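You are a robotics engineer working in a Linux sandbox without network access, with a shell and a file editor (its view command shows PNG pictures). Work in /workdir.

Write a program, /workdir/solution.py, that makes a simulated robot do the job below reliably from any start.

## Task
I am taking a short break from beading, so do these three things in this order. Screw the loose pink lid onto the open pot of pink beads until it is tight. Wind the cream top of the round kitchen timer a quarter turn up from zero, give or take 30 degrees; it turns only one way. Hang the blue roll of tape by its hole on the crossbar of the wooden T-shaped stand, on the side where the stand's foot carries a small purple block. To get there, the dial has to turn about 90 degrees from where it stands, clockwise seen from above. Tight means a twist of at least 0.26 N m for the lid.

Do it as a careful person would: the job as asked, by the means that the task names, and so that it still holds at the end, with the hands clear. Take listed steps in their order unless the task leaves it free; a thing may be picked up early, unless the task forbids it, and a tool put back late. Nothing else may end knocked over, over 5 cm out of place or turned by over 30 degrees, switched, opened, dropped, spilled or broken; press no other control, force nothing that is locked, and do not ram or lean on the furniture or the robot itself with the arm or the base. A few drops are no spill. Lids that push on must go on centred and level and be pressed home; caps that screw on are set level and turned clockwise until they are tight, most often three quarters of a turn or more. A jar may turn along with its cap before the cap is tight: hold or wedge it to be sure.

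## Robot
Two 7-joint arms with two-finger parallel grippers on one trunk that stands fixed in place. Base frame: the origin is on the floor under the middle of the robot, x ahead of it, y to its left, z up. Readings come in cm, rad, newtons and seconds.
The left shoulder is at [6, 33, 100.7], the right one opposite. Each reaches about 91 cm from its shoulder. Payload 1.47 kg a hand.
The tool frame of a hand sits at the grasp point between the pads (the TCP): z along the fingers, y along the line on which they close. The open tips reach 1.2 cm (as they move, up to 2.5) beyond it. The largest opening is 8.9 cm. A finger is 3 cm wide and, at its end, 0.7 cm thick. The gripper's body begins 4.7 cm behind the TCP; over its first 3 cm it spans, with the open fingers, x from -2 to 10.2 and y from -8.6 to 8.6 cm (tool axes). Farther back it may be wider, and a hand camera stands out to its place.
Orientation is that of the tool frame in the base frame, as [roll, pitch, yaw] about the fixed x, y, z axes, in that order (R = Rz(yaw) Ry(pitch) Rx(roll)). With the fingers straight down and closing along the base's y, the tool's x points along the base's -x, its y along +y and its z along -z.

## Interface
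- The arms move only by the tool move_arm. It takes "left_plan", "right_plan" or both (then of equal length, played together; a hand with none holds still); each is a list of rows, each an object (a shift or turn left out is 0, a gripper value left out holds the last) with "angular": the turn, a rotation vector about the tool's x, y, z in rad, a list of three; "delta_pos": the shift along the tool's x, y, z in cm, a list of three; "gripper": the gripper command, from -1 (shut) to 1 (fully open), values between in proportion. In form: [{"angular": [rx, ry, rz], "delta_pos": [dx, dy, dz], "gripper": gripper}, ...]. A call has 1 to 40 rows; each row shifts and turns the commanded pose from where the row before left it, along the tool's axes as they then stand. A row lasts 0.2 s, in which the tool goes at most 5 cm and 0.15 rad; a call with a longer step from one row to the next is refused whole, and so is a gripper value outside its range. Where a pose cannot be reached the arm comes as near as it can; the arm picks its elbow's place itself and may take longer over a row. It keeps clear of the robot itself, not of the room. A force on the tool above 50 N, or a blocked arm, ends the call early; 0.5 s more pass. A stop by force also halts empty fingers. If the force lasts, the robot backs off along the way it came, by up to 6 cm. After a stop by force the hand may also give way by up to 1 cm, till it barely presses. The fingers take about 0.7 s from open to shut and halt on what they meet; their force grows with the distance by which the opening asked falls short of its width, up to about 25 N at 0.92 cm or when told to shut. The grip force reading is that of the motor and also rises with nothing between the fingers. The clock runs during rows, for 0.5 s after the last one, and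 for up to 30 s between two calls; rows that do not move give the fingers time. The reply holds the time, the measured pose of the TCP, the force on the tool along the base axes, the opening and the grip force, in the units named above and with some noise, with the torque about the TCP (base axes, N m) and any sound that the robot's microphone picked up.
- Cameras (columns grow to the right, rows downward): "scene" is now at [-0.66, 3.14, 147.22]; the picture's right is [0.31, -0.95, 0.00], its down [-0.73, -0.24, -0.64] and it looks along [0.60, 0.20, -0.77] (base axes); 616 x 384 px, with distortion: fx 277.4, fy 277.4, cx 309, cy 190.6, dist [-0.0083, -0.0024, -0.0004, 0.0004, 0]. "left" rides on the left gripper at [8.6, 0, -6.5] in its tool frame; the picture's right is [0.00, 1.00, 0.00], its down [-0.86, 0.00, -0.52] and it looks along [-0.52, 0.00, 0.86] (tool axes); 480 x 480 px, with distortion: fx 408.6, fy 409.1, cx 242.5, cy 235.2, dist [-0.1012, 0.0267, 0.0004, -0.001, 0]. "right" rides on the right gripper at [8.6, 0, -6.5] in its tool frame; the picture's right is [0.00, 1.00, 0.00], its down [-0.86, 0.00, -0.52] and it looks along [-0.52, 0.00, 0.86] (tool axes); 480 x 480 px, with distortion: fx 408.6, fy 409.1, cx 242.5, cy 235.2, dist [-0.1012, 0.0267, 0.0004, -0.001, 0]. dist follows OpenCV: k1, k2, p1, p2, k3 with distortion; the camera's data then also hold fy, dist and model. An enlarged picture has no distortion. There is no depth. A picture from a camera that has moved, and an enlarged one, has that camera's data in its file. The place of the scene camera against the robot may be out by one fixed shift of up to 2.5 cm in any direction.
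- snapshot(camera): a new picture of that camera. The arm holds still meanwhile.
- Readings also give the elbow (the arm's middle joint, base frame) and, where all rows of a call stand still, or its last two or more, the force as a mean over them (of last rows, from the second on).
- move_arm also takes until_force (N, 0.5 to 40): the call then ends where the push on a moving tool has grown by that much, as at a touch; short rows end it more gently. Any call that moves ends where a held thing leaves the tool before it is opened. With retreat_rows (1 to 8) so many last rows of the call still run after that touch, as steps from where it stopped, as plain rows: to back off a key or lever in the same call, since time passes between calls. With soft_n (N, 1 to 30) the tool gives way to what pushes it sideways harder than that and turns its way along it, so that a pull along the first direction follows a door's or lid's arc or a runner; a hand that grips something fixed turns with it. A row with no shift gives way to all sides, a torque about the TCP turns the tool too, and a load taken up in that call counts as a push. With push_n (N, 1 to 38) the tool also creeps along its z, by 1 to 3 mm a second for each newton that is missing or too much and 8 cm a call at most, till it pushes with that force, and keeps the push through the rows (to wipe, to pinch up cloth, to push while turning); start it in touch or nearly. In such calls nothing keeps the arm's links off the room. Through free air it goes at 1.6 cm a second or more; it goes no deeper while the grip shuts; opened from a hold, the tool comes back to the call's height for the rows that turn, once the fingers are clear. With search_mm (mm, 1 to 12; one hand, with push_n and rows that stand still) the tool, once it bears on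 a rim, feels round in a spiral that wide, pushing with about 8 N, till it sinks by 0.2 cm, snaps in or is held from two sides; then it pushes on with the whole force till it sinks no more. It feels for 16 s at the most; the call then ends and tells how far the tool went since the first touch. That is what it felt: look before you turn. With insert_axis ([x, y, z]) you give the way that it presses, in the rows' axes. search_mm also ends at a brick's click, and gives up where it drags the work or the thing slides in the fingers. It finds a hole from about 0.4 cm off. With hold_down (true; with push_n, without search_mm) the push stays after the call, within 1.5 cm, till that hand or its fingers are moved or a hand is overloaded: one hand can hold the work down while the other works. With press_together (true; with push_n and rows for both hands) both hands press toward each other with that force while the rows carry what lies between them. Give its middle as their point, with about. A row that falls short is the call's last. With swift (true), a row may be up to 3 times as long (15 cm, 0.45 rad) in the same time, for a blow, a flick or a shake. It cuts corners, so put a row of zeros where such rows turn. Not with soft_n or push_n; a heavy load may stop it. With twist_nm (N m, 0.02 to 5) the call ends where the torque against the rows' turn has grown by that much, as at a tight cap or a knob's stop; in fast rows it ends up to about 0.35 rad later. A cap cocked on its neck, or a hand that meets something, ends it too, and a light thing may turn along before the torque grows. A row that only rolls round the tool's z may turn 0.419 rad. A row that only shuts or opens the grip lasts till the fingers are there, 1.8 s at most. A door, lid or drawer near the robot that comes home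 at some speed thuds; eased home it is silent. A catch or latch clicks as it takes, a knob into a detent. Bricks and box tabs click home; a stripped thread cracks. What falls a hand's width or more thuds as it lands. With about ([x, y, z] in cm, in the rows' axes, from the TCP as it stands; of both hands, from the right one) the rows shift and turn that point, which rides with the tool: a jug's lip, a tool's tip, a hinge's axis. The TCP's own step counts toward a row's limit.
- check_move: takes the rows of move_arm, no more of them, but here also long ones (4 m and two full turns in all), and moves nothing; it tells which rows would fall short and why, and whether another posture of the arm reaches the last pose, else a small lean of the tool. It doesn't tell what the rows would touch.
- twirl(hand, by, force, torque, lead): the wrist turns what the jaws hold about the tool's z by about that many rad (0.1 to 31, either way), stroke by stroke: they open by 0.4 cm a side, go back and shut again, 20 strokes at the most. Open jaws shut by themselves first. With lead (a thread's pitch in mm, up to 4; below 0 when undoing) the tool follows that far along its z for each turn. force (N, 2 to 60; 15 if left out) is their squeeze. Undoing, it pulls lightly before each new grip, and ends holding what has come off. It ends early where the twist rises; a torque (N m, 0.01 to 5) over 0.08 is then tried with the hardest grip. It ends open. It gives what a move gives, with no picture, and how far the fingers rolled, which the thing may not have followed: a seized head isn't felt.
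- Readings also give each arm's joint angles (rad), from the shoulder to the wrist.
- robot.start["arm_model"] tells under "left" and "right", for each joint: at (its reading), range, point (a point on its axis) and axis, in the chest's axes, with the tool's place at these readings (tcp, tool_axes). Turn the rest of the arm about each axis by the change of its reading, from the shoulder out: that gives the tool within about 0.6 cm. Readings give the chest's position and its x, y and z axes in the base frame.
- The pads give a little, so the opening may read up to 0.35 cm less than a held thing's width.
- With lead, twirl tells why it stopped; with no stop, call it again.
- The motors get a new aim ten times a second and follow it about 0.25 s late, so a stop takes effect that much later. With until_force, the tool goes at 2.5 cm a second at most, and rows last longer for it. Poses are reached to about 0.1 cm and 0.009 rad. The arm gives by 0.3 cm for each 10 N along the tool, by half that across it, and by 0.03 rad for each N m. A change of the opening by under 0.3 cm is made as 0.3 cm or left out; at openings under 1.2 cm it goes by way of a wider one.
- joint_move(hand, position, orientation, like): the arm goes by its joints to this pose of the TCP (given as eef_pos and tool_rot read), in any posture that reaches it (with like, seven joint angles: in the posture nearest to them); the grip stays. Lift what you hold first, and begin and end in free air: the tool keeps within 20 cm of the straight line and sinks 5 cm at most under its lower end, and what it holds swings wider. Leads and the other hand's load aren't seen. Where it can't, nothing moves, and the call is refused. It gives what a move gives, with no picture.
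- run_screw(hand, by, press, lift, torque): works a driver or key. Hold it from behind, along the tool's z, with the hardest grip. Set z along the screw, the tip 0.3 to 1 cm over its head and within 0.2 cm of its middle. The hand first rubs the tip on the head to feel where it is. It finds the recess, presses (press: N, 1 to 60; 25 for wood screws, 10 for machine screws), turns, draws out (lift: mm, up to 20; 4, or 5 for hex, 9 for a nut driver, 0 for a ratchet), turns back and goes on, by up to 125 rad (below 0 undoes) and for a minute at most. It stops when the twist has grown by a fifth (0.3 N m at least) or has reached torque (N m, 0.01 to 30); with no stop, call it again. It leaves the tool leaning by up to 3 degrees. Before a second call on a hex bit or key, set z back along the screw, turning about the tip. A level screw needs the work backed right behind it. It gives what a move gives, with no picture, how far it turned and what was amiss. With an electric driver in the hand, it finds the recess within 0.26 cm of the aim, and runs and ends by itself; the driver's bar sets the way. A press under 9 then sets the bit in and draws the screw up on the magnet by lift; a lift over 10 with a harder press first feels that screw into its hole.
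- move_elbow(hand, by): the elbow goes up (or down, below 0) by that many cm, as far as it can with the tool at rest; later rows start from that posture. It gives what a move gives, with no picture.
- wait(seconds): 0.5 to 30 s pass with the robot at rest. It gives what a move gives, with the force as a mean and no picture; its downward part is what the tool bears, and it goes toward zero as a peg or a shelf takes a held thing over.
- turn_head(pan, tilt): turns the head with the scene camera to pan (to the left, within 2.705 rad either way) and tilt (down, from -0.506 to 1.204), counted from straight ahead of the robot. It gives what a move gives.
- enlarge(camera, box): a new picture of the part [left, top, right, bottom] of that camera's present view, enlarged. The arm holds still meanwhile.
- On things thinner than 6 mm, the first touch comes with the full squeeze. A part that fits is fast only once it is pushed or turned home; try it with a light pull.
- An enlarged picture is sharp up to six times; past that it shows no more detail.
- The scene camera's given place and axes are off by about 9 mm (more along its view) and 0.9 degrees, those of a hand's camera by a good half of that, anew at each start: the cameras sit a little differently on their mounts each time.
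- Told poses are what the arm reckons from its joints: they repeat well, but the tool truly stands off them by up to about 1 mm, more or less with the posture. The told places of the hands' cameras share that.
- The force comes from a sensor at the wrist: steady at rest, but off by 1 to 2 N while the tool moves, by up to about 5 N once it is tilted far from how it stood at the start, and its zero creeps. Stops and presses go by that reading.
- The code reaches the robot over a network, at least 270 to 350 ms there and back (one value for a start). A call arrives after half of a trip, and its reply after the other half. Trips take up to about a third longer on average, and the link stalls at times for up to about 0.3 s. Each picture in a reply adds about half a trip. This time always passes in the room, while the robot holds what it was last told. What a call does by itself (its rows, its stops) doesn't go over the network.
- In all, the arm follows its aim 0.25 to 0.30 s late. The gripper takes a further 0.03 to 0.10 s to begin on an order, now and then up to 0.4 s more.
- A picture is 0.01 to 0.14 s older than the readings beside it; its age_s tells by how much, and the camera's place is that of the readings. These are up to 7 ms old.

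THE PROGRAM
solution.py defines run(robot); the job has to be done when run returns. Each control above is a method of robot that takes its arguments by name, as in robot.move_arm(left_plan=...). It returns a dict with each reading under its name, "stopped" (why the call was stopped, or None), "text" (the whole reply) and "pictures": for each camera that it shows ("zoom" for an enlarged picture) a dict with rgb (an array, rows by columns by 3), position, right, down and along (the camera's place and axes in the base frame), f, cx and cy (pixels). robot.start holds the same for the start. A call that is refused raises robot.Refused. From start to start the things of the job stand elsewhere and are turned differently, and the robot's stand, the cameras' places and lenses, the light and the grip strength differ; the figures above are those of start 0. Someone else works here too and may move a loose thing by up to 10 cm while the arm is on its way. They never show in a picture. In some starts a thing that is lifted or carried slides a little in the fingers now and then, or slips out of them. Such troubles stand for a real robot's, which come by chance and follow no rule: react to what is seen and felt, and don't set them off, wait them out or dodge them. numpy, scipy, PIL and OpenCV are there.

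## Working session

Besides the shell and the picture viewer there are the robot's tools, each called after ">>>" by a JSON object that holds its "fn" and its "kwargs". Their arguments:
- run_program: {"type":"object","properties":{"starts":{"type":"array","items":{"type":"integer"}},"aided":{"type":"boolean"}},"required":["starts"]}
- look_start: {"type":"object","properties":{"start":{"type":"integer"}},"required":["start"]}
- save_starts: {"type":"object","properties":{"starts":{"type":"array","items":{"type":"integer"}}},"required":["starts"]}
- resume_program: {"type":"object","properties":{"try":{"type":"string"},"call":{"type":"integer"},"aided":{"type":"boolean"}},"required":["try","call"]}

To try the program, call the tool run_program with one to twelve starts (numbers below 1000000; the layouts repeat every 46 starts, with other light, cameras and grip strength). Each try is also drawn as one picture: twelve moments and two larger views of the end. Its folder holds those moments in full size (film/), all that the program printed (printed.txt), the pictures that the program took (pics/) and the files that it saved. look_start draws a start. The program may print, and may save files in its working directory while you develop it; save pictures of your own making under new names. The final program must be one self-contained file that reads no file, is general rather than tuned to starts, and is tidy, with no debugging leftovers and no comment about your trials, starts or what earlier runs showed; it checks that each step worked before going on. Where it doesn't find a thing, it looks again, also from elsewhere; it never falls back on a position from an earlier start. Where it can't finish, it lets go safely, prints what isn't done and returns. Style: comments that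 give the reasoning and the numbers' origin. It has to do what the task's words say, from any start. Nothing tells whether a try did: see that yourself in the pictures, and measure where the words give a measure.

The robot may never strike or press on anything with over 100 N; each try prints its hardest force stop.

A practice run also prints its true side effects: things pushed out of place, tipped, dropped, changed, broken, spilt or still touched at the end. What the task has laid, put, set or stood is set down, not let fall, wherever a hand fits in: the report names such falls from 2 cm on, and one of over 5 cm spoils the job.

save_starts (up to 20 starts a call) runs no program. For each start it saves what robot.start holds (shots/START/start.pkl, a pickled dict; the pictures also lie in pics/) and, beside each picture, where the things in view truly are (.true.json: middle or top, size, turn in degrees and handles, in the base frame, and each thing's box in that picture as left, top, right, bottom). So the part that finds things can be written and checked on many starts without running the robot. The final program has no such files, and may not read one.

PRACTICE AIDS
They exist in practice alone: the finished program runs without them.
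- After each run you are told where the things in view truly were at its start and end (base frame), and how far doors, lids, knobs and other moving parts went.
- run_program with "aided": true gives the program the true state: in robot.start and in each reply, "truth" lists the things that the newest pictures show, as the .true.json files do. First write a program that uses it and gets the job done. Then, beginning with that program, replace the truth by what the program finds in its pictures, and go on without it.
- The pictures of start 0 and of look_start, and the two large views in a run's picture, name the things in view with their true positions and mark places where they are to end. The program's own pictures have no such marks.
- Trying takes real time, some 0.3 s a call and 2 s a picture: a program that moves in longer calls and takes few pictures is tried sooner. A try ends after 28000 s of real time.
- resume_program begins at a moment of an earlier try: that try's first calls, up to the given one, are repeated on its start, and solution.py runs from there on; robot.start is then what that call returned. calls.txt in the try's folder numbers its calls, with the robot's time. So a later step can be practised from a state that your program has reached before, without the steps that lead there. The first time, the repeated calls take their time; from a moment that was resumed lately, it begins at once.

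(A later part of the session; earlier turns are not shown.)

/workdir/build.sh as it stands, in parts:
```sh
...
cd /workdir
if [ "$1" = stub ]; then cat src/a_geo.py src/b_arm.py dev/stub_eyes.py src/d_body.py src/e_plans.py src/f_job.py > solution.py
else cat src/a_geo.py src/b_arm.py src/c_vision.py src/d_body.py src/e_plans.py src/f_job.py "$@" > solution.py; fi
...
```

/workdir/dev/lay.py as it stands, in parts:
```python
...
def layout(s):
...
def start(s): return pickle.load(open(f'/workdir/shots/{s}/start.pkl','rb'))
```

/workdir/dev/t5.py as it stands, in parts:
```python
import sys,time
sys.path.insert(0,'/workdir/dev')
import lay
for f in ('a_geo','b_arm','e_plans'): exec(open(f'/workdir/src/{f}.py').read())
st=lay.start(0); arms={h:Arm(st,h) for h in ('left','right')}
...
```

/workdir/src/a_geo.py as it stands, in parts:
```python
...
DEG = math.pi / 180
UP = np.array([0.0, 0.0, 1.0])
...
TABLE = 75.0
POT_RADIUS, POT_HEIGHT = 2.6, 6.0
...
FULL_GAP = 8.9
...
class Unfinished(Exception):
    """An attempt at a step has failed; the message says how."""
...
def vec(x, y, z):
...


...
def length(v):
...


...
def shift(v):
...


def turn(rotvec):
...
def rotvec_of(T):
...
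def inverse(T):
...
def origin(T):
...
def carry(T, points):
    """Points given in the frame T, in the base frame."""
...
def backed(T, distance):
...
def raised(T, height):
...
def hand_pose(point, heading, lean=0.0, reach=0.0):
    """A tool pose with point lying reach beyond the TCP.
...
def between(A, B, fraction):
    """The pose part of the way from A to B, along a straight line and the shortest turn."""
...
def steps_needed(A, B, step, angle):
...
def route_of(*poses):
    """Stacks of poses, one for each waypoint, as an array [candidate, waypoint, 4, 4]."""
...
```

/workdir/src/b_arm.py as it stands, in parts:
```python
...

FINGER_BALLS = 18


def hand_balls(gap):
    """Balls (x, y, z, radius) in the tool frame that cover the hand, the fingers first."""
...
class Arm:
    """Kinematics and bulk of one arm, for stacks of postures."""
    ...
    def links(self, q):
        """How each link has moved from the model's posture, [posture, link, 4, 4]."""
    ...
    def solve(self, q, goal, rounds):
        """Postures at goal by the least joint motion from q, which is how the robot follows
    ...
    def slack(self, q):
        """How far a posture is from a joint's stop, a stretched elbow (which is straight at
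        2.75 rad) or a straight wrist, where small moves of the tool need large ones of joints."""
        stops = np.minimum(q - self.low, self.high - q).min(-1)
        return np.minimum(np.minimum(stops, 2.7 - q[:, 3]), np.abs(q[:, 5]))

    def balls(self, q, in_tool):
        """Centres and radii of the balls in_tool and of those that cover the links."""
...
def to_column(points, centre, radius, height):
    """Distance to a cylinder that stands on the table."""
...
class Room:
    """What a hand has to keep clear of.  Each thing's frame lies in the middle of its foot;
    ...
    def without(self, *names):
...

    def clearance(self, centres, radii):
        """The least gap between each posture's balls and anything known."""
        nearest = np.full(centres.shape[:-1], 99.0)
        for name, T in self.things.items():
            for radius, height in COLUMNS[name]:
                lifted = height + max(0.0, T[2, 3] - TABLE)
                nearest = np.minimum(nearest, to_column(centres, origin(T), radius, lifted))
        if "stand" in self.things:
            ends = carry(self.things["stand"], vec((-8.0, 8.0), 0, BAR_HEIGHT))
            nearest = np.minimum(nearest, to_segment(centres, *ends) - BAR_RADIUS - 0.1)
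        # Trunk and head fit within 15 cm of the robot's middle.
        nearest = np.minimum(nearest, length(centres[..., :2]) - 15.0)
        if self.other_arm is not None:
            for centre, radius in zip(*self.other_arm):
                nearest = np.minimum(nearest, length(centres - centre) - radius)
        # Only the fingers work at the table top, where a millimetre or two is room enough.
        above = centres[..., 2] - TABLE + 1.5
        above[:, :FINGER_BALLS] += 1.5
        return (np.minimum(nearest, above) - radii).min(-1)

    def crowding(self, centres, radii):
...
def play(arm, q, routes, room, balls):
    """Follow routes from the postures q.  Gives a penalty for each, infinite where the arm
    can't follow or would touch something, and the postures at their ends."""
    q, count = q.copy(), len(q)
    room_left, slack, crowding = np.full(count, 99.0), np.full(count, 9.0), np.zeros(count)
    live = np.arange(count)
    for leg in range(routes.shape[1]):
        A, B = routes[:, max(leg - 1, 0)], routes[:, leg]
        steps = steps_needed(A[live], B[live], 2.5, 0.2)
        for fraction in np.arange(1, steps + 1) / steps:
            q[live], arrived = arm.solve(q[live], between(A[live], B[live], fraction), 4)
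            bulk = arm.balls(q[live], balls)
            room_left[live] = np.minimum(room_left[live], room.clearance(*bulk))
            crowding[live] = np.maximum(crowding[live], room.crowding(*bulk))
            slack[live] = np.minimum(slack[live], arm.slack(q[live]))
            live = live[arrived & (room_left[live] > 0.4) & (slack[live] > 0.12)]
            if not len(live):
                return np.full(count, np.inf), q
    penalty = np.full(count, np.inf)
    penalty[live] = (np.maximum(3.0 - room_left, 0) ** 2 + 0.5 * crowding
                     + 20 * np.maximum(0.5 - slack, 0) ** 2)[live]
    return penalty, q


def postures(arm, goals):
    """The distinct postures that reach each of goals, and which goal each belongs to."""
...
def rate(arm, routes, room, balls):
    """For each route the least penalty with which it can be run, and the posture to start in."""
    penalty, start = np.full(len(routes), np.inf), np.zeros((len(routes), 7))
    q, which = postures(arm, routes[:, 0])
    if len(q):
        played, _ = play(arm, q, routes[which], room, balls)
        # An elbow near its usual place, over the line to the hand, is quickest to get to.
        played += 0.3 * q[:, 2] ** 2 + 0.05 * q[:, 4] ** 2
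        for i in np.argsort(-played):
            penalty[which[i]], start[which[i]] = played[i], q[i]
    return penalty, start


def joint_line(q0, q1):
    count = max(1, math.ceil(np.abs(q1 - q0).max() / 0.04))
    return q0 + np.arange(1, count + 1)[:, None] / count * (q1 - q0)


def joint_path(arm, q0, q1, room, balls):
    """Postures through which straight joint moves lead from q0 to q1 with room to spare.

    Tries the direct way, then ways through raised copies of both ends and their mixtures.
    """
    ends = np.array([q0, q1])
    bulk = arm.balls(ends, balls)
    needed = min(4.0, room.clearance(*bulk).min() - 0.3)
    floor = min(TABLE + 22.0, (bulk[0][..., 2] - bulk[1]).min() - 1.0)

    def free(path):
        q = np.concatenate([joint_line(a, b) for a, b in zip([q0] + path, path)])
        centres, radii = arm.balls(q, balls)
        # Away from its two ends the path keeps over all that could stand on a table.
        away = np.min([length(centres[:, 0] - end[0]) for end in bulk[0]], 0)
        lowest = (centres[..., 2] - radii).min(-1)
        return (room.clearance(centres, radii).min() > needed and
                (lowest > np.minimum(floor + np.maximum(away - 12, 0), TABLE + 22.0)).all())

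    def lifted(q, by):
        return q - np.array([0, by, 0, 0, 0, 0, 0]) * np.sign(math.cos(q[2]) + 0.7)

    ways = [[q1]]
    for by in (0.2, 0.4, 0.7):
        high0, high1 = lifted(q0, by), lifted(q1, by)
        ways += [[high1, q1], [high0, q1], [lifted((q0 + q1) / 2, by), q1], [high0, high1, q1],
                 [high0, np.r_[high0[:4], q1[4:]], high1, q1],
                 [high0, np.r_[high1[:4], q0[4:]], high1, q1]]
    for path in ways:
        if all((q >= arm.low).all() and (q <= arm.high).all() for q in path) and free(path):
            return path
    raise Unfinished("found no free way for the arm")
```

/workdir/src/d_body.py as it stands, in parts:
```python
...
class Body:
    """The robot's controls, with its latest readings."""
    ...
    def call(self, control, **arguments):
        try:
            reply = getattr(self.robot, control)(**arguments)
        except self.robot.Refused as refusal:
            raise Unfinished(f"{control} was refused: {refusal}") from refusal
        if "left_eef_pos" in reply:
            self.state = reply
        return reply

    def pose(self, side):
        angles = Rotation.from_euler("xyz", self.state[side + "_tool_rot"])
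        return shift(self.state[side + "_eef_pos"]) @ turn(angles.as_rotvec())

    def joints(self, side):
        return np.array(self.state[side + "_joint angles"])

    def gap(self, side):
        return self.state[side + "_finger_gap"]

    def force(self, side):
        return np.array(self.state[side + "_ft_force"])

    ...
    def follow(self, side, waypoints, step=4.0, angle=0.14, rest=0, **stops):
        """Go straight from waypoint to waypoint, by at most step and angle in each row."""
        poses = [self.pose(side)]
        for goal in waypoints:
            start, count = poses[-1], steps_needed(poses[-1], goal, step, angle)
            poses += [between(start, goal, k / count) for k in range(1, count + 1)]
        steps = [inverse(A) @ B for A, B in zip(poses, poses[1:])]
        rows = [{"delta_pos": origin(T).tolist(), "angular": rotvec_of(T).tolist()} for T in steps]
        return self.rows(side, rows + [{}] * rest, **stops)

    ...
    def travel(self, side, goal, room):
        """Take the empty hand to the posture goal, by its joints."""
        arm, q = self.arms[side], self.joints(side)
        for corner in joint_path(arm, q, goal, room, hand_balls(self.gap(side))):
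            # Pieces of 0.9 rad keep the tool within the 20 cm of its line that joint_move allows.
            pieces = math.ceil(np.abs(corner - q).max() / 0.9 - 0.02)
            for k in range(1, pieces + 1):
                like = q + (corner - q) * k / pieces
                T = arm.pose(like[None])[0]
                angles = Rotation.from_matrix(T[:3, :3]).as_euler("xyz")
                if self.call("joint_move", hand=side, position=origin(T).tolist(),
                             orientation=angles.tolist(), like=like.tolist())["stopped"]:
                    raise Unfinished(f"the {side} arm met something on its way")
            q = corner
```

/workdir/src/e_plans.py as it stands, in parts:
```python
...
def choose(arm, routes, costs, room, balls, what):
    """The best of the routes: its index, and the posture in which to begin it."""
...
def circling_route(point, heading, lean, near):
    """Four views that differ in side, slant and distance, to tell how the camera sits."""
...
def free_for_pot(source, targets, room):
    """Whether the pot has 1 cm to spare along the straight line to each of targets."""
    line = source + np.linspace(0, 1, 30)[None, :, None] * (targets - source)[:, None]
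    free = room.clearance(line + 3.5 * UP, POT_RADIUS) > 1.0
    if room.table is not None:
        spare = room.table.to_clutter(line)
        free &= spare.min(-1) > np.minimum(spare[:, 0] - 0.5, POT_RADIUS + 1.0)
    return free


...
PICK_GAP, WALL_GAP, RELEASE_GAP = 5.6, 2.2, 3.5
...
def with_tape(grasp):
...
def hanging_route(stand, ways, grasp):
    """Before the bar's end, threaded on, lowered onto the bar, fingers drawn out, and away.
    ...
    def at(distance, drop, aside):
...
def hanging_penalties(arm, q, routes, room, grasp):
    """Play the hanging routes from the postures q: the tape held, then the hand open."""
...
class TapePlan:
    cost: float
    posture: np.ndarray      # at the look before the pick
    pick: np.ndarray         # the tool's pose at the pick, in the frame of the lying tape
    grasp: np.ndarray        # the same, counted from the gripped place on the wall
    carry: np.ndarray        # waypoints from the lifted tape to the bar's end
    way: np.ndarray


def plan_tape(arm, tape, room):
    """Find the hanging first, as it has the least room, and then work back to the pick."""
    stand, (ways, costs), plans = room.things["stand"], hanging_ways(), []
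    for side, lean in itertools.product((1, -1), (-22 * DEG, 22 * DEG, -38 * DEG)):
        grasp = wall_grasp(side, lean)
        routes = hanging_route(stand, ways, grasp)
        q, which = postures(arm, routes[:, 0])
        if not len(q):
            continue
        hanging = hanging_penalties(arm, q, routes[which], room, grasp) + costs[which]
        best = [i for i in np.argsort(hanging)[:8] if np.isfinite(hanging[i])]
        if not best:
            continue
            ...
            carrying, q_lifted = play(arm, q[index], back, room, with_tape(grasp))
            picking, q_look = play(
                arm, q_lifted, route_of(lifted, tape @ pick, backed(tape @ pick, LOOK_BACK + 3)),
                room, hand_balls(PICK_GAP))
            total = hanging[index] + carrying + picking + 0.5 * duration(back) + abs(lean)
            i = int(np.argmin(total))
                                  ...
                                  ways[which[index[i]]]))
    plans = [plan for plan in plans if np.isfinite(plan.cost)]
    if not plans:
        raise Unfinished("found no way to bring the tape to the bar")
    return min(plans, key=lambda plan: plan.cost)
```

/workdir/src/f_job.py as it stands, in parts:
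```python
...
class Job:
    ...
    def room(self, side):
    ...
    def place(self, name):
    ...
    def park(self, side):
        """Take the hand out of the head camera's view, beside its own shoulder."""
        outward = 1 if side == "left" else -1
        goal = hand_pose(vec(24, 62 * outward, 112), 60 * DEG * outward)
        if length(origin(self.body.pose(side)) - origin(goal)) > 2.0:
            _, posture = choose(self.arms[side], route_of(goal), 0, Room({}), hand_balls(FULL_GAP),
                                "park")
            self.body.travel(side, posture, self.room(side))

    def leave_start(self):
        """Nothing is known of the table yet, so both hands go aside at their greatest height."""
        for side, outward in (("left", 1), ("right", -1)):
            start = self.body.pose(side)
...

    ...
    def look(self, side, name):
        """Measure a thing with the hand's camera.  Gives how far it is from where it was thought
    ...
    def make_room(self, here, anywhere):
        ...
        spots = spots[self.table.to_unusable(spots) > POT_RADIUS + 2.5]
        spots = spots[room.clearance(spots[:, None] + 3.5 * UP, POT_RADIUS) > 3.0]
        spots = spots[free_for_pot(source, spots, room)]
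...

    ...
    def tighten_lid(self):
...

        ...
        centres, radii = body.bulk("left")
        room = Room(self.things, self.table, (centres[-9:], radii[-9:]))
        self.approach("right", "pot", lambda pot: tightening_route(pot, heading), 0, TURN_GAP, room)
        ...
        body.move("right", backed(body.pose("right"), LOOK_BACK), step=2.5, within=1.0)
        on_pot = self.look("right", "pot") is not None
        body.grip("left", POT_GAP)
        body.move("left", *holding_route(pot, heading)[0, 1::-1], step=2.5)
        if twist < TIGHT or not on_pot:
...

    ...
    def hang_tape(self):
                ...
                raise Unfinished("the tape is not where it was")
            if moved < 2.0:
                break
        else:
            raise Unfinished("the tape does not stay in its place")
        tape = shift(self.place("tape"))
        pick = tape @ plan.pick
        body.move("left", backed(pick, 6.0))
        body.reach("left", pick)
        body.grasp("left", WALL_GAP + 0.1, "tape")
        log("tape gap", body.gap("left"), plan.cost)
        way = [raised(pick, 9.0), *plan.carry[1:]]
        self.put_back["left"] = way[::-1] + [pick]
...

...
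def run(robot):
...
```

View /workdir/runs/015_start0/film.png

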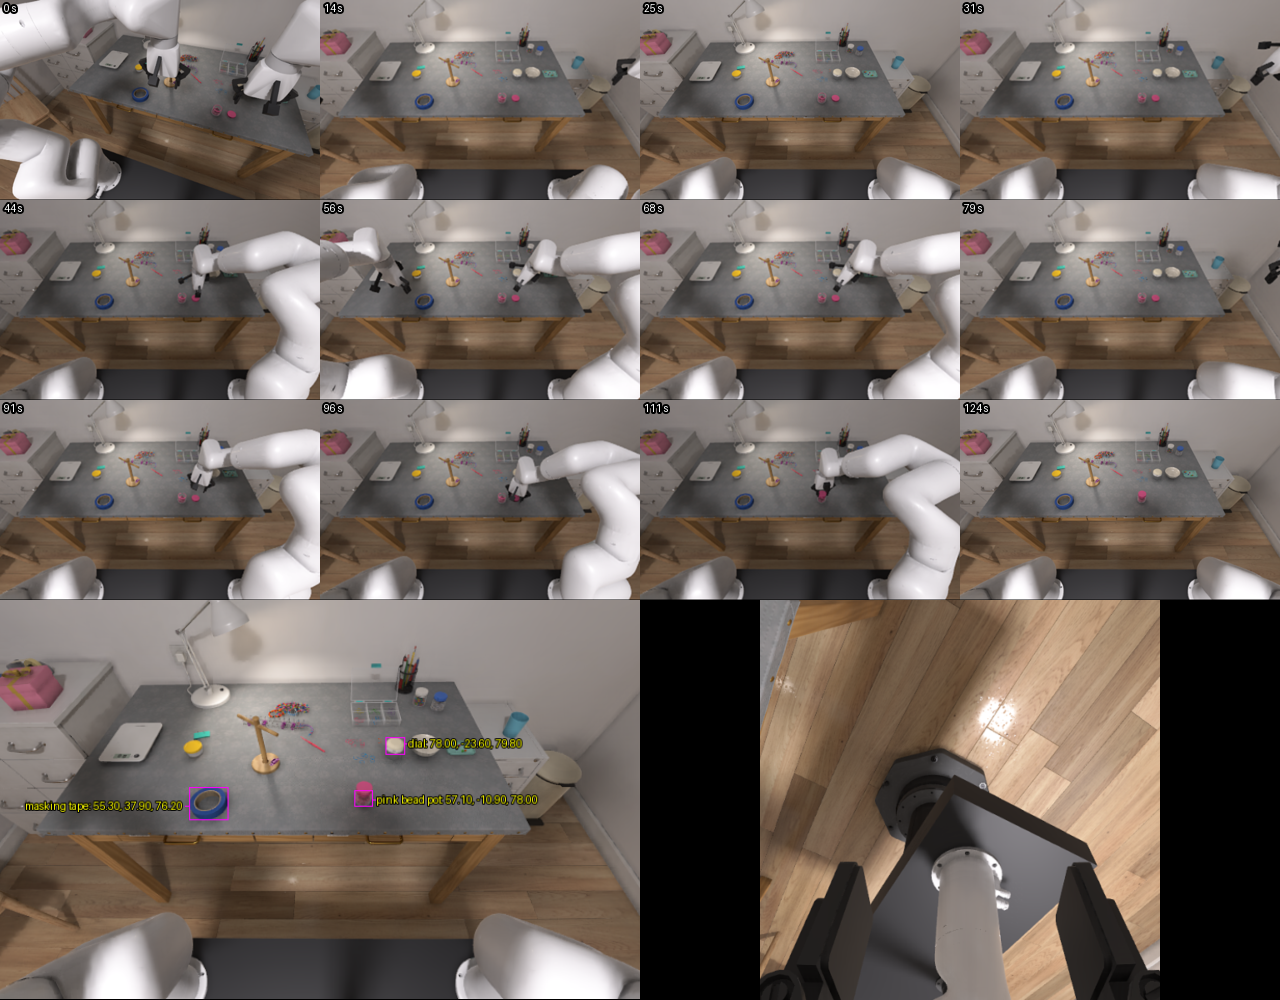

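```bash
cd /workdir && python3 - <<'E'
s=open('src/b_arm.py').read()
old=s[s.index("def joint_line"):]
new='''def joint_path(arm, q0, q1, room, balls):
    """Postures through which straight joint moves lead from q0 to q1 with room to spare.

    Two trees of postures grow from the ends until they meet; then corners are cut.
    """
    ends, radii = arm.balls(np.array([q0, q1]), balls)
    end_room, end_lowest = room.clearance(ends, radii), (ends[..., 2] - radii).min(-1)

    def free(a, b):
        q = np.linspace(a, b, math.ceil(np.abs(b - a).max() / 0.04) + 1)
        centres, _ = arm.balls(q, balls)
        # Away from its ends, the path keeps 5 cm from known things and 14 cm over the table.
        away = length(centres[:, None] - ends).max(-1)
        needed = np.minimum((end_room - 0.3 + 0.15 * away).min(-1), 5.0)
        floor = np.minimum((end_lowest - 0.5 + 0.3 * away).min(-1), TABLE + 14.0)
        hand = centres[:, :len(balls)]
        return ((room.clearance(centres, radii) > needed).all()
                and ((centres[..., 2] - radii).min(-1) > floor).all()
                and (length(hand[..., :2] - arm.shoulder[:2]) > 18.0).all()  # its own column
                and centres[..., 0].min() > -20.0 and np.abs(centres[..., 1]).max() < 82.0)

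    def lineage(tree, i):
        return [tree[i][0]] + (lineage(tree, tree[i][1]) if i else [])

    if free(q0, q1):
        return [q1]
    random, trees = np.random.default_rng(0), ([(q0, 0)], [(q1, 0)])
    for attempt in range(1200):
        grown, other = trees[attempt % 2], trees[1 - attempt % 2]
        aim = q0 + random.random(7) * (q1 - q0) + random.normal(0, 0.25 + attempt / 1500, 7)
        aim[1] -= 0.4 * random.random()  # a raised shoulder is the likeliest way over things
        aim = np.clip(aim, arm.low + 0.1, arm.high - 0.1)
        i = int(np.argmin([length(q - aim) for q, _ in grown]))
        new = grown[i][0] + (aim - grown[i][0]) * min(1.0, 0.7 / length(aim - grown[i][0]))
        if not free(grown[i][0], new):
            continue
        grown.append((new, i))
        j = int(np.argmin([length(q - new) for q, _ in other]))
        if free(new, other[j][0]):
            rest = lineage(grown, len(grown) - 1)[::-1] + lineage(other, j)
            rest, path = rest[::-1] if attempt % 2 else rest, []
            while len(rest) > 1:
                rest = rest[next((k for k in range(len(rest) - 1, 1, -1)
                                  if free(rest[0], rest[k])), 1):]
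                path.append(rest[0])
            return path
    raise Unfinished("found no free way for the arm")


'''
open('src/b_arm.py','w').write(s.replace(old,new))
s=open('src/d_body.py').read()
s=s.replace('''            # Pieces of 0.9 rad keep the tool within the 20 cm of its line that joint_move allows.
            pieces = math.ceil(np.abs(corner - q).max() / 0.9 - 0.02)
''','''            # Pieces of 0.9 rad, more at the wrist, keep the tool within the 20 cm of its line
            # that joint_move allows, and the arm on the path that was checked.
            swing = np.abs(corner - q) / (0.9, 0.9, 0.9, 0.9, 1.2, 1.2, 2.0)
            pieces = math.ceil(swing.max() - 0.02)
''')
open('src/d_body.py','w').write(s)
s=open('src/f_job.py').read()
old=s[s.index("        goal = hand_pose(vec(24, 62"):s.index("    def leave_start")]
new='''        goal = hand_pose(vec(24, 62 * outward, 112), 60 * DEG * outward)
        if length(origin(self.body.pose(side)) - origin(goal)) > 2.0:
            _, posture = choose(self.arms[side], route_of(goal), 0, Room({}), hand_balls(FULL_GAP),
                                "park")
            posture[6] = np.clip(self.body.joints(side)[6], -2.0, 2.0)
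            self.body.travel(side, posture, self.room(side))

'''
open('src/f_job.py','w').write(s.replace(old,new))
E
cat > dev/mock.py <<'E'
"""kinematic mock: runs the Job's planning on layouts (true or random), reporting failures"""
import sys,time,io,contextlib,traceback
sys.path.insert(0,'/workdir/dev')
import lay
for f in ('a_geo','b_arm','d_body','e_plans','f_job'): exec(compile(open(f'/workdir/src/{f}.py').read(),f,'exec'))
def log(*a): pass
class Refused(Exception): pass
class Mock:
    Refused=Refused
    def __init__(s,st,W):
        s.start=dict(st); s.W=W; s.arms={h:Arm(st,h) for h in ('left','right')}; s.q={h:np.array(st[h+'_joint angles']) for h in s.arms}
        s.gap={h:8.9 for h in s.arms}; s.t=0; s.held={}; s.turned=0; s.press={h:None for h in s.arms}; s.jm=0; s.minclear=99; s.moves=[]
    def T(s,h): return s.arms[h].pose(s.q[h][None])[0]
    def rep(s,stopped=None):
        r={'time_s':s.t,'stopped':stopped}
        for h in s.arms:
            T=s.T(h); r[h+'_eef_pos']=origin(T).tolist(); r[h+'_tool_rot']=Rotation.from_matrix(T[:3,:3]).as_euler('xyz').tolist()
            r[h+'_joint angles']=s.q[h].tolist(); r[h+'_finger_gap']=s.gap[h]
            r[h+'_ft_force']=[0,0,0 if s.press[h] is None else 33*(s.press[h]-T[2,3])]
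            r[h+'_torque']=[0,0,max(0,s.turned/DEG-255)*0.015 if s.held.get(h,('',))[0]=='lid' else 0]
        return r
    def turn_head(s,**k): return s.rep()
    def joint_move(s,hand,position,orientation,like):
        s.q[hand]=np.array(like); s.t+=2; s.jm+=1; return s.rep()
    def move_arm(s,left_plan=None,right_plan=None,until_force=None,**k):
        h='left' if left_plan else 'right'; T=s.T(h); s.t+=0.85
        for r in left_plan or right_plan:
            s.t+=0.2
            if 'gripper' in r:
                g=(r['gripper']+1)*8.9/2; s.t+=1
                if g==0:
                    tip=origin(backed(T,-2.2)); d={n:length(tip-origin(s.W[n])-z*UP) for n,z in (('pot',2.4),('lid',0.1),('timer',4.3))}
                    d['tape']=abs(length(tip-origin(s.W['tape']))-4.5); n=min(d,key=d.get)
                    if d[n]>1.3: print('missed',d); s.gap[h]=0; continue
                    s.gap[h]={'pot':5.15,'lid':4.9,'timer':6.15,'tape':2.2}[n]; s.held[h]=(n,inverse(T)@s.W[n])
                    if n=='timer': s.press[h]=T[2,3]
                    if n=='pot' and h=='right': s.moves.append(origin(s.W['pot'])[:2].round())
                else:
                    s.gap[h]=g; s.held.pop(h,None); s.press[h]=None
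            if 'delta_pos' in r:
                assert length(np.array(r['delta_pos']))<=5 and length(np.array(r['angular']))<=0.15,r
                N=T@shift(r['delta_pos'])@turn(r['angular']); n=s.held.get(h,('',))[0]
                if n=='lid' and length(origin(s.W['lid']-s.W['pot'])[:2])<0.3:
                    if until_force and (N@s.held[h][1])[2,3]<TABLE+5.35: return s.rep('force')
                    if s.W['lid'][2,3]<TABLE+5.7: s.turned-=rotvec_of(N@inverse(T))[2]
                if n=='pot' and until_force and (N@s.held[h][1])[2,3]<TABLE-0.05: return s.rep('force')
                q,ok=s.arms[h].solve(s.q[h][None],N[None],10); s.q[h]=q[0]; T=N
                if n and n!='timer':
                    new=s.T(h)@s.held[h][1]
                    if n=='pot' and s.turned>1: s.W['lid']=new@inverse(s.W['pot'])@s.W['lid']
                    s.W[n]=new
        return s.rep()
class Tab:
    def __init__(s,e): s.e=e
    def to_clutter(s,p): return np.full(p.shape[:-1],50.0)
    def to_unusable(s,p): return p[...,0]-s.e
class Eyes:
    def __init__(s,body): s.W=body.robot.W
    def true(s,n):
        T=s.W[n.split()[-1]]; return T if n=='stand' else shift([T[0,3],T[1,3],TABLE])
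    def survey(s,names,things): return [s.true(n) for n in names]
    def snapshot(s,side): pass
    def close_up(s,side,n,g): return s.true(n)
    def calibrate(s,side,n,p,g): return s.true(n)
    def align_head(s,t): pass
    def table(s,t): return Tab(min(s.W['lid'][0,3]-10,s.W['tape'][0,3]-5))
    def lid_and_pot(s,lid,pot): return s.true('pot'),s.W['lid']
    def tape_and_stand(s,t,st): return s.W['tape'],s.W['stand']
    def tape_hangs(s,st): return True
def rand_layout(seed):
    g=np.random.default_rng(seed)
    while True:
        d=g.uniform(-18,6); u=g.uniform
        L={'pot':[u(52,72)+d,u(-40,8)],'lid':[58+d,u(-30,-20)],'timer':[u(56,82),u(-34,13)],'tape':[u(50,66)+d,u(16,47)],'stand':[u(57,80)+d,u(-2,26),u(-3.14,3.14)]}
        R={'pot':4.5,'lid':4,'timer':6,'tape':6,'stand':9}
        if all(np.hypot(L[a][0]-L[b][0],L[a][1]-L[b][1])>R[a]+R[b] for a in L for b in L if a<b): return L
if __name__=='__main__':
  for s in eval(sys.argv[1]):
    L=lay.layout(s) if s<20 else rand_layout(s)
    if s in (1,2,6,8,9,11,15): L['lid']=[{2:38}.get(s,56),-22 if s not in (9,15) else -32]
    W={k:shift([*v[:2],TABLE]) for k,v in L.items()}; W['stand']=W['stand']@turn([0,0,L['stand'][2]])
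    m=Mock(lay.start(s%20),W); t=time.time(); b=io.StringIO()
    with contextlib.redirect_stdout(b):
        try: run(m)
        except Exception: traceback.print_exc(file=b,limit=-3)
    out=[l for l in b.getvalue().split('\n') if l and not l.startswith(('seat','tight '))]
    out=[l.split(' False')[0] if l.startswith('hang') else ' '.join(l.split()[:3]) if l.startswith('wound') else l for l in out]
    bad=not out or not out[-1].startswith('hang ')
    if bad or len(sys.argv)<3: print(s,'%ds jm%d cpu%d'%(m.t,m.jm,time.time()-t),[x.tolist() for x in m.moves],'|'.join(out),{k:np.round(v,1).tolist() for k,v in L.items()} if bad else '',flush=True)
E
export OMP_NUM_THREADS=1 OPENBLAS_NUM_THREADS=1; (python3 dev/mock.py "range(0,10)" > /tmp/m1 &  python3 dev/mock.py "range(10,20)" > /tmp/m2; wait); cat /tmp/m1 /tmp/m2
```

```text
0 226s jm36 cpu14 [] wound right -12|hang_tape: the left hand fell short of its goal {'pot': [56.8, -11.0], 'timer': [78.0, -23.6], 'tape': [55.3, 37.9], 'lid': [58.0, -20.0], 'stand': [73.6, 22.2, -2.2]}
1 246s jm37 cpu22 [[67.0, -12.0], [60.0, -11.0]] wound right 0|hang_tape: the left hand fell short of its goal {'pot': [67.0, -12.1], 'timer': [57.1, 0.8], 'tape': [54.9, 47.1], 'lid': [56, -22], 'stand': [73.8, 21.0, 1.4]}
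2 11s jm3 cpu0 [] get_ready: found no way to work on the lid {'pot': [37.5, -14.1], 'timer': [68.7, -19.5], 'tape': [37.9, 28.6], 'lid': [38, -22], 'stand': [55.9, 6.8, 2.4]}
3 13s jm4 cpu0 [] get_ready: found no way to work on the lid {'pot': [43.9, -10.0], 'timer': [70.1, -11.7], 'tape': [33.9, 32.2], 'lid': [33.0, -30.0], 'stand': [40.3, 5.6, -2.2]}
4 230s jm39 cpu18 [[65.0, -33.0]] wound right 0|hang 5.5 
5 225s jm33 cpu13 [] wound right 0|hang_tape: the left hand fell short of its goal {'pot': [57.1, -2.0], 'timer': [65.1, -32.4], 'tape': [61.3, 33.2], 'lid': [58.0, -30.0], 'stand': [67.7, 14.3, 1.0]}
6 250s jm41 cpu18 [[78.0, -31.0], [63.0, -31.0]] wound right 0|hang 5.3 
7 218s jm38 cpu11 [] wound right 0|hang 9.5 
8 211s jm34 cpu15 [] wound right 0|hang 6.4 
9 209s jm35 cpu15 [] wound right 0|hang 5.3 
10 208s jm32 cpu16 [] wound left 0|hang 9.6|hang_tape: found no free way for the arm {'pot': [48.1, -4.1], 'timer': [59.3, -10.9], 'tape': [64.9, 24.3], 'lid': [58.0, -30.0], 'stand': [68.8, 5.7, -0.2]}
11 259s jm37 cpu21 [[64.0, -39.0], [60.0, -36.0]] wound right 0|hang_tape: the left hand fell short of its goal {'pot': [63.5, -38.8], 'timer': [59.4, -15.8], 'tape': [60.7, 32.2], 'lid': [56, -22], 'stand': [78.7, 13.8, 1.7]}
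12 218s jm37 cpu11 [] wound right 0|hang 9.6 
13 251s jm42 cpu14 [[66.0, -12.0], [65.0, -8.0]] wound right -24|hang 9.4 
14 146s jm21 cpu6 [] wind_timer: found no free way for the arm {'pot': [53.2, -11.6], 'timer': [75.6, 12.9], 'tape': [45.5, 16.5], 'lid': [53.0, -25.0], 'stand': [58.6, 12.6, 1.5]}
15 212s jm36 cpu13 [] wound left 0|hang 6.2 
16 258s jm37 cpu13 [] wound right 0|hang_tape: the left hand fell short of its goal {'pot': [54.4, -13.3], 'timer': [59.7, 1.9], 'tape': [67.3, 29.9], 'lid': [63.0, -25.0], 'stand': [82.0, 25.0, -1.5]}
17 216s jm36 cpu16 [] wound right 0|hang 5.6 
18 251s jm38 cpu17 [[66.0, -18.0], [63.0, -21.0]] wound left 0|hang_tape: the left hand fell short of its goal {'pot': [66.3, -18.2], 'timer': [58.0, -1.8], 'tape': [66.2, 43.1], 'lid': [58.0, -25.0], 'stand': [75.5, 17.3, 1.4]}
19 219s jm40 cpu17 [] wound right -12|hang 5.3 
```

```bash
cd /workdir && cat > dev/t6.py <<'E'
import sys; sys.argv=['x']; __name__='m'
exec(open('/workdir/dev/mock.py').read())
st=lay.start(0); arms={h:Arm(st,h) for h in ('left','right')}
def room_of(s):
    L=lay.layout(s); W={k:shift([*v[:2],TABLE]) for k,v in L.items()}; W['stand']=W['stand']@turn([0,0,L['stand'][2]]); return Room(W)
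def trace(arm,q,route,room,balls):
    for A,B in zip(route,route[1:]):
        n=steps_needed(A,B,4,.3)
        for k in range(1,n+1):
            q,ok=arm.solve(q,between(A,B,k/n)[None],10); print('  ',q[0].round(2),ok[0],arm.slack(q).round(2),room.clearance(*arm.balls(q,balls)).round(1))
        print()
r=room_of(0); arm=arms['left']
p=plan_tape(arm,r.things['tape'],r.without('tape')); pick=r.things['tape']@p.pick
trace(arm,p.posture[None],[backed(pick,12),pick,*p.carry,*hanging_route(r.things['stand'],p.way,p.grasp)[0,1:3]],r.without('tape'),hand_balls(2.2))
r=room_of(3); arm=arms['right']
for h in (0,60,-60):
    route=circling_route(origin(r.things['lid'])+UP,h*DEG,0,16.)[0]; q,_=postures(arm,route[:1]); print(h,q.round(1))
trace(arm,q[:1],route,r,hand_balls(8.9))
E
python3 dev/t6.py
```

```text
   [-0.02  0.21 -0.34  2.13  0.51  1.01 -2.24] True [0.57] [10.9]
   [-0.    0.27 -0.31  2.17  0.57  0.92 -2.28] True [0.53] [7.2]
   [ 0.01  0.34 -0.27  2.2   0.65  0.83 -2.32] True [0.5] [3.5]

   [ 0.02  0.27 -0.29  2.2   0.59  0.89 -2.27] True [0.5] [6.5]
   [ 0.03  0.21 -0.31  2.18  0.54  0.95 -2.21] True [0.52] [9.5]
   [ 0.03  0.15 -0.32  2.16  0.5   1.01 -2.16] True [0.54] [11.9]

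   [ 0.04  0.09 -0.33  2.13  0.45  1.09 -2.11] True [0.57] [11.8]
   [ 0.04  0.05 -0.33  2.08  0.42  1.17 -2.06] True [0.62] [11.6]
   [ 0.04  0.01 -0.34  2.01  0.39  1.26 -2.02] True [0.69] [11.6]
   [ 0.04 -0.01 -0.34  1.94  0.37  1.35 -1.98] True [0.76] [11.5]
   [ 0.03 -0.03 -0.34  1.86  0.36  1.44 -1.95] True [0.84] [11.4]
   [ 0.03 -0.02 -0.34  1.76  0.36  1.53 -1.92] True [0.94] [11.4]

   [ 0.11 -0.14 -0.25  1.9   0.2   1.29 -1.82] True [0.8] [11.5]
   [ 0.16 -0.21 -0.13  2.02  0.02  1.07 -1.69] True [0.68] [11.6]
   [ 0.17 -0.24 -0.01  2.1  -0.21  0.9  -1.51] True [0.6] [11.6]
   [ 0.15 -0.22  0.12  2.14 -0.5   0.79 -1.28] True [0.56] [10.9]
   [ 0.12 -0.17  0.26  2.14 -0.85  0.77 -1.01] True [0.56] [10.2]
   [ 0.12 -0.07  0.39  2.1  -1.2   0.87 -0.76] True [0.6] [9.8]
   [ 0.16  0.05  0.47  2.05 -1.5   1.05 -0.59] True [0.65] [9.9]

   [ 0.17  0.11  0.48  2.08 -1.56  1.06 -0.49] True [0.62] [10.2]
   [ 0.18  0.17  0.47  2.11 -1.62  1.09 -0.4 ] True [0.59] [8.1]
   [ 0.19  0.24  0.47  2.12 -1.69  1.11 -0.32] True [0.58] [5.8]
   [ 0.2   0.32  0.46  2.13 -1.75  1.15 -0.23] True [0.57] [4.2]
   [ 0.22  0.4   0.45  2.12 -1.8   1.18 -0.16] True [0.58] [3.9]

   [ 0.17  0.4   0.41  2.12 -1.86  1.12 -0.16] True [0.58] [2.2]
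   [ 0.12  0.41  0.37  2.1  -1.92  1.05 -0.16] True [0.6] [2.1]

   [ 0.14  0.49  0.37  2.07 -1.96  1.09 -0.11] True [0.63] [2.4]

0 [[ 0.2 -0.5  0.   2.7  0.   1.  -0.7]
 [-0.3 -0.6  0.5  2.6  0.3  1.  -0.9]
 [ 0.7 -0.6 -0.5  2.6 -0.3  1.  -0.4]]
60 [[-0.1 -0.7  0.3  2.8  0.3  1.1 -1.9]
 [ 0.3 -0.7  0.   2.8  0.   1.1 -1.6]
 [-0.3 -0.8  0.5  2.8  0.4  1.1 -2. ]
 [ 0.8 -0.8 -0.5  2.8 -0.4  1.1 -1.3]
 [ 0.7 -0.7 -0.3  2.8 -0.3  1.1 -1.4]]
-60 [[-0.4 -0.5  0.5  2.6  0.3  1.   0. ]
 [ 0.1 -0.5  0.   2.6  0.   1.   0.2]
 [ 0.6 -0.5 -0.5  2.6 -0.3  1.   0.5]]
   [-0.4  -0.67  0.58  2.81  0.37  0.85  0.23] True [-0.11] [1.2]
   [-0.33 -0.79  0.74  2.97  0.48  0.72  0.51] True [-0.27] [-0.4]
   [-0.24 -0.85  0.98  3.08  0.6   0.63  0.86] True [-0.38] [-1.6]

   [-0.39 -0.78  0.87  3.    0.6   0.71  0.84] True [-0.3] [-2.4]
   [-0.52 -0.68  0.78  2.92  0.6   0.79  0.85] True [-0.22] [-2.]
   [-0.63 -0.58  0.71  2.84  0.6   0.88  0.88] True [-0.14] [0.2]

   [-0.65 -0.69  0.82  2.82  0.57  0.95  1.18] True [-0.12] [-3.5]
   [-0.7  -0.78  0.92  2.76  0.53  1.04  1.45] True [-0.06] [-6.6]
   [-0.76 -0.84  1.01  2.68  0.48  1.15  1.7 ] True [0.02] [-9.2]
```

```bash
cd /workdir && python3 - <<'E'
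s=open('src/b_arm.py').read()
s=s.replace("2.7 - q[:, 3]","q[:, 3] - 0.45").replace("2.75 rad) or","0.4 rad) or")
open('src/b_arm.py','w').write(s)
import sys; sys.path.insert(0,'dev'); import lay
for f in ('a_geo','b_arm'): exec(open(f'/workdir/src/{f}.py').read())
a=Arm(lay.start(0),'left')
for q4 in (0.2,0.3,0.4,0.5,0.7,1.0):
    q=a.at.copy(); q[3]=q4; T=a.links(q[None])[0]; print(q4,length(carry(T[4],a.points[4:5])[0]-a.shoulder))
E
export OMP_NUM_THREADS=1 OPENBLAS_NUM_THREADS=1; (python3 dev/mock.py "range(0,10)" > /tmp/m1 &  python3 dev/mock.py "range(10,20)" > /tmp/m2; wait); cat /tmp/m1 /tmp/m2
```

```text
0.2 64.55052536880412
0.3 64.79181484422652
0.4 64.87226246166645
0.5 64.79166303534419
0.7 64.14855570151657
1.0 61.994487403933334
0 220s jm39 cpu13 [] wound right -12|hang 5.4 
1 266s jm38 cpu22 [[67.0, -12.0], [58.0, -13.0]] wound right 0|hang_tape: the left hand fell short of its goal {'pot': [67.0, -12.1], 'timer': [57.1, 0.8], 'tape': [54.9, 47.1], 'lid': [56, -22], 'stand': [73.8, 21.0, 1.4]}
2 207s jm34 cpu17 [] wound right 0|hang 5.2 
3 13s jm4 cpu2 [] get_ready: found no free way for the arm {'pot': [43.9, -10.0], 'timer': [70.1, -11.7], 'tape': [33.9, 32.2], 'lid': [33.0, -30.0], 'stand': [40.3, 5.6, -2.2]}
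4 242s jm38 cpu18 [[65.0, -33.0], [63.0, -31.0]] wound right 0|hang 6.1 
5 228s jm35 cpu13 [] wound right 0|hang_tape: the left hand fell short of its goal {'pot': [57.1, -2.0], 'timer': [65.1, -32.4], 'tape': [61.3, 33.2], 'lid': [58.0, -30.0], 'stand': [67.7, 14.3, 1.0]}
6 248s jm40 cpu19 [[78.0, -31.0], [63.0, -28.0]] wound right 0|hang 5.3 
7 214s jm36 cpu12 [] wound right 0|hang 9.6 
8 207s jm32 cpu16 [] wound right 0|hang 6.4 
9 207s jm34 cpu16 [] wound right 0|hang 5.3 
10 210s jm33 cpu14 [] wound right 0|hang 9.6|hang_tape: found no free way for the arm {'pot': [48.1, -4.1], 'timer': [59.3, -10.9], 'tape': [64.9, 24.3], 'lid': [58.0, -30.0], 'stand': [68.8, 5.7, -0.2]}
11 259s jm37 cpu20 [[64.0, -39.0], [60.0, -34.0]] wound right 0|hang_tape: the left hand fell short of its goal {'pot': [63.5, -38.8], 'timer': [59.4, -15.8], 'tape': [60.7, 32.2], 'lid': [56, -22], 'stand': [78.7, 13.8, 1.7]}
12 216s jm36 cpu12 [] wound right 0|hang 9.6 
13 251s jm42 cpu13 [[66.0, -12.0], [63.0, -11.0]] wound right -24|hang 9.4 
14 144s jm20 cpu6 [] wind_timer: found no free way for the arm {'pot': [53.2, -11.6], 'timer': [75.6, 12.9], 'tape': [45.5, 16.5], 'lid': [53.0, -25.0], 'stand': [58.6, 12.6, 1.5]}
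15 249s jm32 cpu15 [] wound left 0|hang_tape: the left hand fell short of its goal {'pot': [65.7, -23.5], 'timer': [65.5, 6.5], 'tape': [48.1, 25.1], 'lid': [56, -32], 'stand': [75.8, 21.9, 1.7]}
16 221s jm38 cpu12 [] wound right 0|hang_tape: the left hand fell short of its goal {'pot': [54.4, -13.3], 'timer': [59.7, 1.9], 'tape': [67.3, 29.9], 'lid': [63.0, -25.0], 'stand': [82.0, 25.0, -1.5]}
17 214s jm35 cpu16 [] wound right 0|hang 5.6 
18 266s jm40 cpu17 [[66.0, -18.0], [60.0, -18.0]] wound left 0|hang_tape: the left hand fell short of its goal {'pot': [66.3, -18.2], 'timer': [58.0, -1.8], 'tape': [66.2, 43.1], 'lid': [58.0, -25.0], 'stand': [75.5, 17.3, 1.4]}
19 217s jm37 cpu17 [] wound right -12|hang 5.3 
```

```bash
cd /workdir && cat > dev/t6.py <<'E'
import sys; sys.argv=['x']; __name__='m'
exec(open('/workdir/dev/mock.py').read())
def trace(arm,q,route,room,balls):
    for A,B in zip(route,route[1:]):
        n=steps_needed(A,B,6,.4)
        for k in range(1,n+1):
            q,ok=arm.solve(q,between(A,B,k/n)[None],10); print('  ',q[0].round(2),ok[0],arm.slack(q).round(2),room.clearance(*arm.balls(q,balls)).round(1))
        print()
def go(s):
    L=lay.layout(s); W={k:shift([*v[:2],TABLE]) for k,v in L.items()}; W['stand']=W['stand']@turn([0,0,L['stand'][2]]); m=Mock(lay.start(s),W); run(m); return m
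jp=joint_path
def joint_path(arm,q0,q1,room,balls):
    try: return jp(arm,q0,q1,room,balls)
    except Unfinished:
        c,r=arm.balls(np.array([q0,q1]),balls); print('FAIL',q0.round(2),q1.round(2),room.clearance(c,r),(c[...,2]-r).min(-1),length(c[:,:len(balls),:2]-arm.shoulder[:2]).min(-1),c[...,0].min(-1),abs(c[...,1]).max(-1)); raise
for s in (3,10,14): go(s)
mv=Body.move
def move(self,side,*w,**k):
    q=self.joints(side)[None]; P=self.pose(side)
    try: mv(self,side,*w,**k)
    except Unfinished: trace(self.arms[side],q,[P,*w],Room({}),hand_balls(2)); raise
Body.move=move
go(5)
E
python3 dev/t6.py | grep -v '^seat\|^tight\|^wound'
```

```text
FAIL [-0.4  -0.51 -0.44  2.02 -0.21  1.59 -2.  ] [ 0.17 -0.9   0.    2.88  0.    1.16 -2.8 ] [ 6.36528335 12.628878  ] [106.49600969  90.56      ] [27.43731484 14.18684844] [ -7.10947684 -16.5422053 ] [65.81684629 37.49034959]
get_ready: found no free way for the arm
hang 9.6 False [-0.  -0.  -0.5]
FAIL [-0.9   1.67  1.17  2.16  2.26  1.07 -0.48] [-0.4  -0.51 -0.44  2.02 -0.21  1.58 -0.48] [0.47009167 6.38326802] [ 75.37047936 106.51308496] [37.99397527 30.19548731] [15.03948456 -7.11520992] [55.8571697  67.58834259]
hang_tape: found no free way for the arm
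FAIL [ 0.81  0.41 -0.4   2.26  2.06  1.03 -2.58] [-0.4  -0.51 -0.44  2.02 -0.21  1.59 -2.  ] [3.43403344 6.37180412] [ 82.10022044 106.49686571] [40.40366777 28.02133264] [10.04966058 -7.09423901] [28.79756896 65.83991112]
wind_timer: found no free way for the arm
   [-0.26  1.58  1.02  0.01  0.09  2.02 -1.94] False [-0.44] [14.3]
   [-0.24  1.57  1.02  0.01  0.05  2.13 -1.58] False [-0.44] [14.6]
   [-0.22  1.58  1.03  0.01  0.04  2.23 -1.24] False [-0.44] [14.1]
   [-0.21  1.6   1.06  0.01  0.05  2.32 -0.89] False [-0.44] [12.9]
   [-0.21  1.63  1.12  0.01  0.08  2.39 -0.51] False [-0.44] [12.4]
   [-0.21  1.67  1.22  0.01  0.12  2.42 -0.1 ] False [-0.44] [12.4]
   [-0.21  1.71  1.34  0.01  0.16  2.4   0.33] False [-0.44] [11.6]

hang_tape: the left hand fell short of its goal
```

```bash
cd /workdir && python3 - <<'E'
s=open('src/b_arm.py').read()
s=s.replace('''FINGER_BALLS = 18
''','''FINGER_BALLS, LINK_BALLS = 18, 9      # the first and the last of an arm's balls
''')
s=s.replace('''        # Trunk and head fit within 15 cm of the robot's middle.
        nearest = np.minimum(nearest, length(centres[..., :2]) - 15.0)
''','''        # Trunk and head fit within 15 cm of the robot's middle; each arm stands on a column.
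        nearest = np.minimum(nearest, length(centres[..., :2]) - 15.0)
        mirrored = np.abs(centres[:, :-LINK_BALLS]) if linked else np.abs(centres)
        nearest[:, :mirrored.shape[1]] = np.minimum(
            nearest[:, :mirrored.shape[1]], to_column(mirrored, vec(6, 33, 0), 11.0, 36.0))
''')
s=s.replace("np.abs(centres[:, :-LINK_BALLS]) if linked else np.abs(centres)","np.abs(centres[:, :-LINK_BALLS])")
s=s.replace('''    def clearance(self, centres, radii):
        """The least gap between each posture's balls and anything known."""
        nearest = np.full(centres.shape[:-1], 99.0)
''','''    def to_things(self, centres):
        nearest = np.full(centres.shape[:-1], 99.0)
''')
s=s.replace('''        # Trunk and head fit''','''        return nearest

    def clearance(self, centres, radii):
        """The least gap between each posture's balls and anything known."""
        nearest = self.to_things(centres)
        # Trunk and head fit''')
s=s.replace('''        mirrored = np.abs(centres[:, :-LINK_BALLS])
        nearest[:, :mirrored.shape[1]] = np.minimum(
            nearest[:, :mirrored.shape[1]], to_column(mirrored, vec(6, 33, 0), 11.0, 36.0))
''','''        to_columns = to_column(np.abs(centres[:, :-LINK_BALLS]), vec(6, 33, 0), 10.0, 34.0)
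        nearest[:, :-LINK_BALLS] = np.minimum(nearest[:, :-LINK_BALLS], to_columns)
''')
s=s.replace('''        # Only the fingers work at the table top, where a millimetre or two is room enough.
        above = centres[..., 2] - TABLE + 1.5
        above[:, :FINGER_BALLS] += 1.5
        return (np.minimum(nearest, above) - radii).min(-1)
''','''        # The table's height is known exactly, so the hand may work close to it; the links,
        # whose shape is only roughly known, keep farther off everything.
        above = centres[..., 2] - TABLE + 1.5
        above[:, :FINGER_BALLS] += 1.5
        gaps = np.minimum(nearest, above) - radii
        gaps[:, -LINK_BALLS:] -= 1.5
        return gaps.min(-1)
''')
s=s.replace('''        hand = centres[:, :len(balls)]
''','').replace('''                and (length(hand[..., :2] - arm.shoulder[:2]) > 18.0).all()  # its own column
''','')
s=s.replace('''        # An elbow near its usual place, over the line to the hand, is quickest to get to.
        played += 0.3 * q[:, 2] ** 2 + 0.05 * q[:, 4] ** 2
''','')
s=s.replace('''    q, count = q.copy(), len(q)
''','''    # An elbow in its usual place, high over the line to the hand, is safest and nearest.
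    unusual = 0.5 * q[:, 2] ** 2 + 0.05 * q[:, 4] ** 2
    q, count = q.copy(), len(q)
''')
s=s.replace("+ 0.5 * crowding\n","+ 0.5 * crowding + unusual\n")
s=s.replace('''        needed = np.minimum((end_room - 0.3 + 0.15 * away).min(-1), 5.0)
        floor = np.minimum((end_lowest - 0.5 + 0.3 * away).min(-1), TABLE + 14.0)
''','''        needed = np.minimum((end_room - 0.3 + 0.1 * away).min(-1), 4.0)
        floor = np.minimum((end_lowest - 1.0 + 0.25 * away).min(-1), TABLE + 14.0)
''').replace("keeps 5 cm from known","keeps 4 cm from known")
open('src/b_arm.py','w').write(s)

s=open('src/e_plans.py').read()
s=s.replace("free = room.clearance(line + 3.5 * UP, POT_RADIUS) > 1.0","free = room.to_things(line + 1.5 * UP).min(-1) > POT_RADIUS + 1.0")
s=s.replace('''    plans = [plan for plan in plans if np.isfinite(plan.cost)]
    if not plans:
        raise Unfinished("found no way to bring the tape to the bar")
    return min(plans, key=lambda plan: plan.cost)
''','''    for plan in sorted(plans, key=lambda plan: plan.cost):
        if np.isfinite(plan.cost) and plan.works(arm, plan.posture, tape, room):
            return plan
    raise Unfinished("found no way to bring the tape to the bar")
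''')
s=s.replace('''    way: np.ndarray

''','''    way: np.ndarray

    def carrying(self, tape):
        return [raised(tape @ self.pick, 9.0), *self.carry[1:]]

    def works(self, arm, q, tape, room):
        """Whether the arm can go through with it from the posture q."""
        pick = tape @ self.pick
        picking = route_of(arm.pose(q[None])[0], backed(pick, 6.0), pick, raised(pick, 9.0))
        first, q = play(arm, q[None], picking, room, hand_balls(PICK_GAP))
        second, q = play(arm, q, route_of(*self.carrying(tape)), room, with_tape(self.grasp))
        hanging = hanging_route(room.things["stand"], self.way, self.grasp)
        return np.isfinite(first + second + hanging_penalties(arm, q, hanging, room, self.grasp))[0]

''')
open('src/e_plans.py','w').write(s)
s=open('src/f_job.py').read()
s=s.replace("spots = spots[room.clearance(spots[:, None] + 3.5 * UP, POT_RADIUS) > 3.0]","spots = spots[room.to_things(spots) > POT_RADIUS + 3.0]")
s=s.replace("(centres[-9:], radii[-9:])","(centres[-LINK_BALLS:], radii[-LINK_BALLS:])")
s=s.replace('''        on_pot = self.look("right", "pot") is not None
''','''        on_pot = self.look("right", "pot") is not None
        self.park("right")
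''')
s=s.replace('''            if moved < 2.0:
                break
''','''            tape = shift(self.place("tape"))
            if moved < 2.0 and plan.works(arm, body.joints("left"), tape,
                                          self.room("left").without("tape")):
                break
''').replace('''        tape = shift(self.place("tape"))
        pick = tape''','''        pick = tape''').replace("way = [raised(pick, 9.0), *plan.carry[1:]]","way = plan.carrying(tape)")
open('src/f_job.py','w').write(s)
E
python3 dev/t6.py | grep -v '^seat\|^tight\|^wound'
```

```text
hang 12.8 False [-0.   0.  -0.5]
hang 10.7 False [-0.  -0.  -0.5]
hang_tape: the left hand fell short of its goal
   [-0.28  1.61  0.47 -0.02  0.64  2.03  1.19] False [-0.47] [8.9]
   [-0.26  1.6   0.65 -0.02  0.39  2.13  1.55] False [-0.47] [8.6]
   [-0.24  1.61  0.8  -0.02  0.23  2.24  1.9 ] False [-0.47] [9.5]
   [-0.22  1.62  0.93 -0.02  0.15  2.33  2.26] False [-0.47] [11.5]
   [-0.21  1.65  1.05 -0.02  0.13  2.39  2.64] False [-0.47] [11.4]
   [-0.21  1.68  1.19 -0.02  0.14  2.42  3.05] False [-0.47] [11.8]
   [-0.2   1.72  1.33 -0.02  0.17  2.41  3.05] False [-0.47] [10.]

hang_tape: the left hand fell short of its goal
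```

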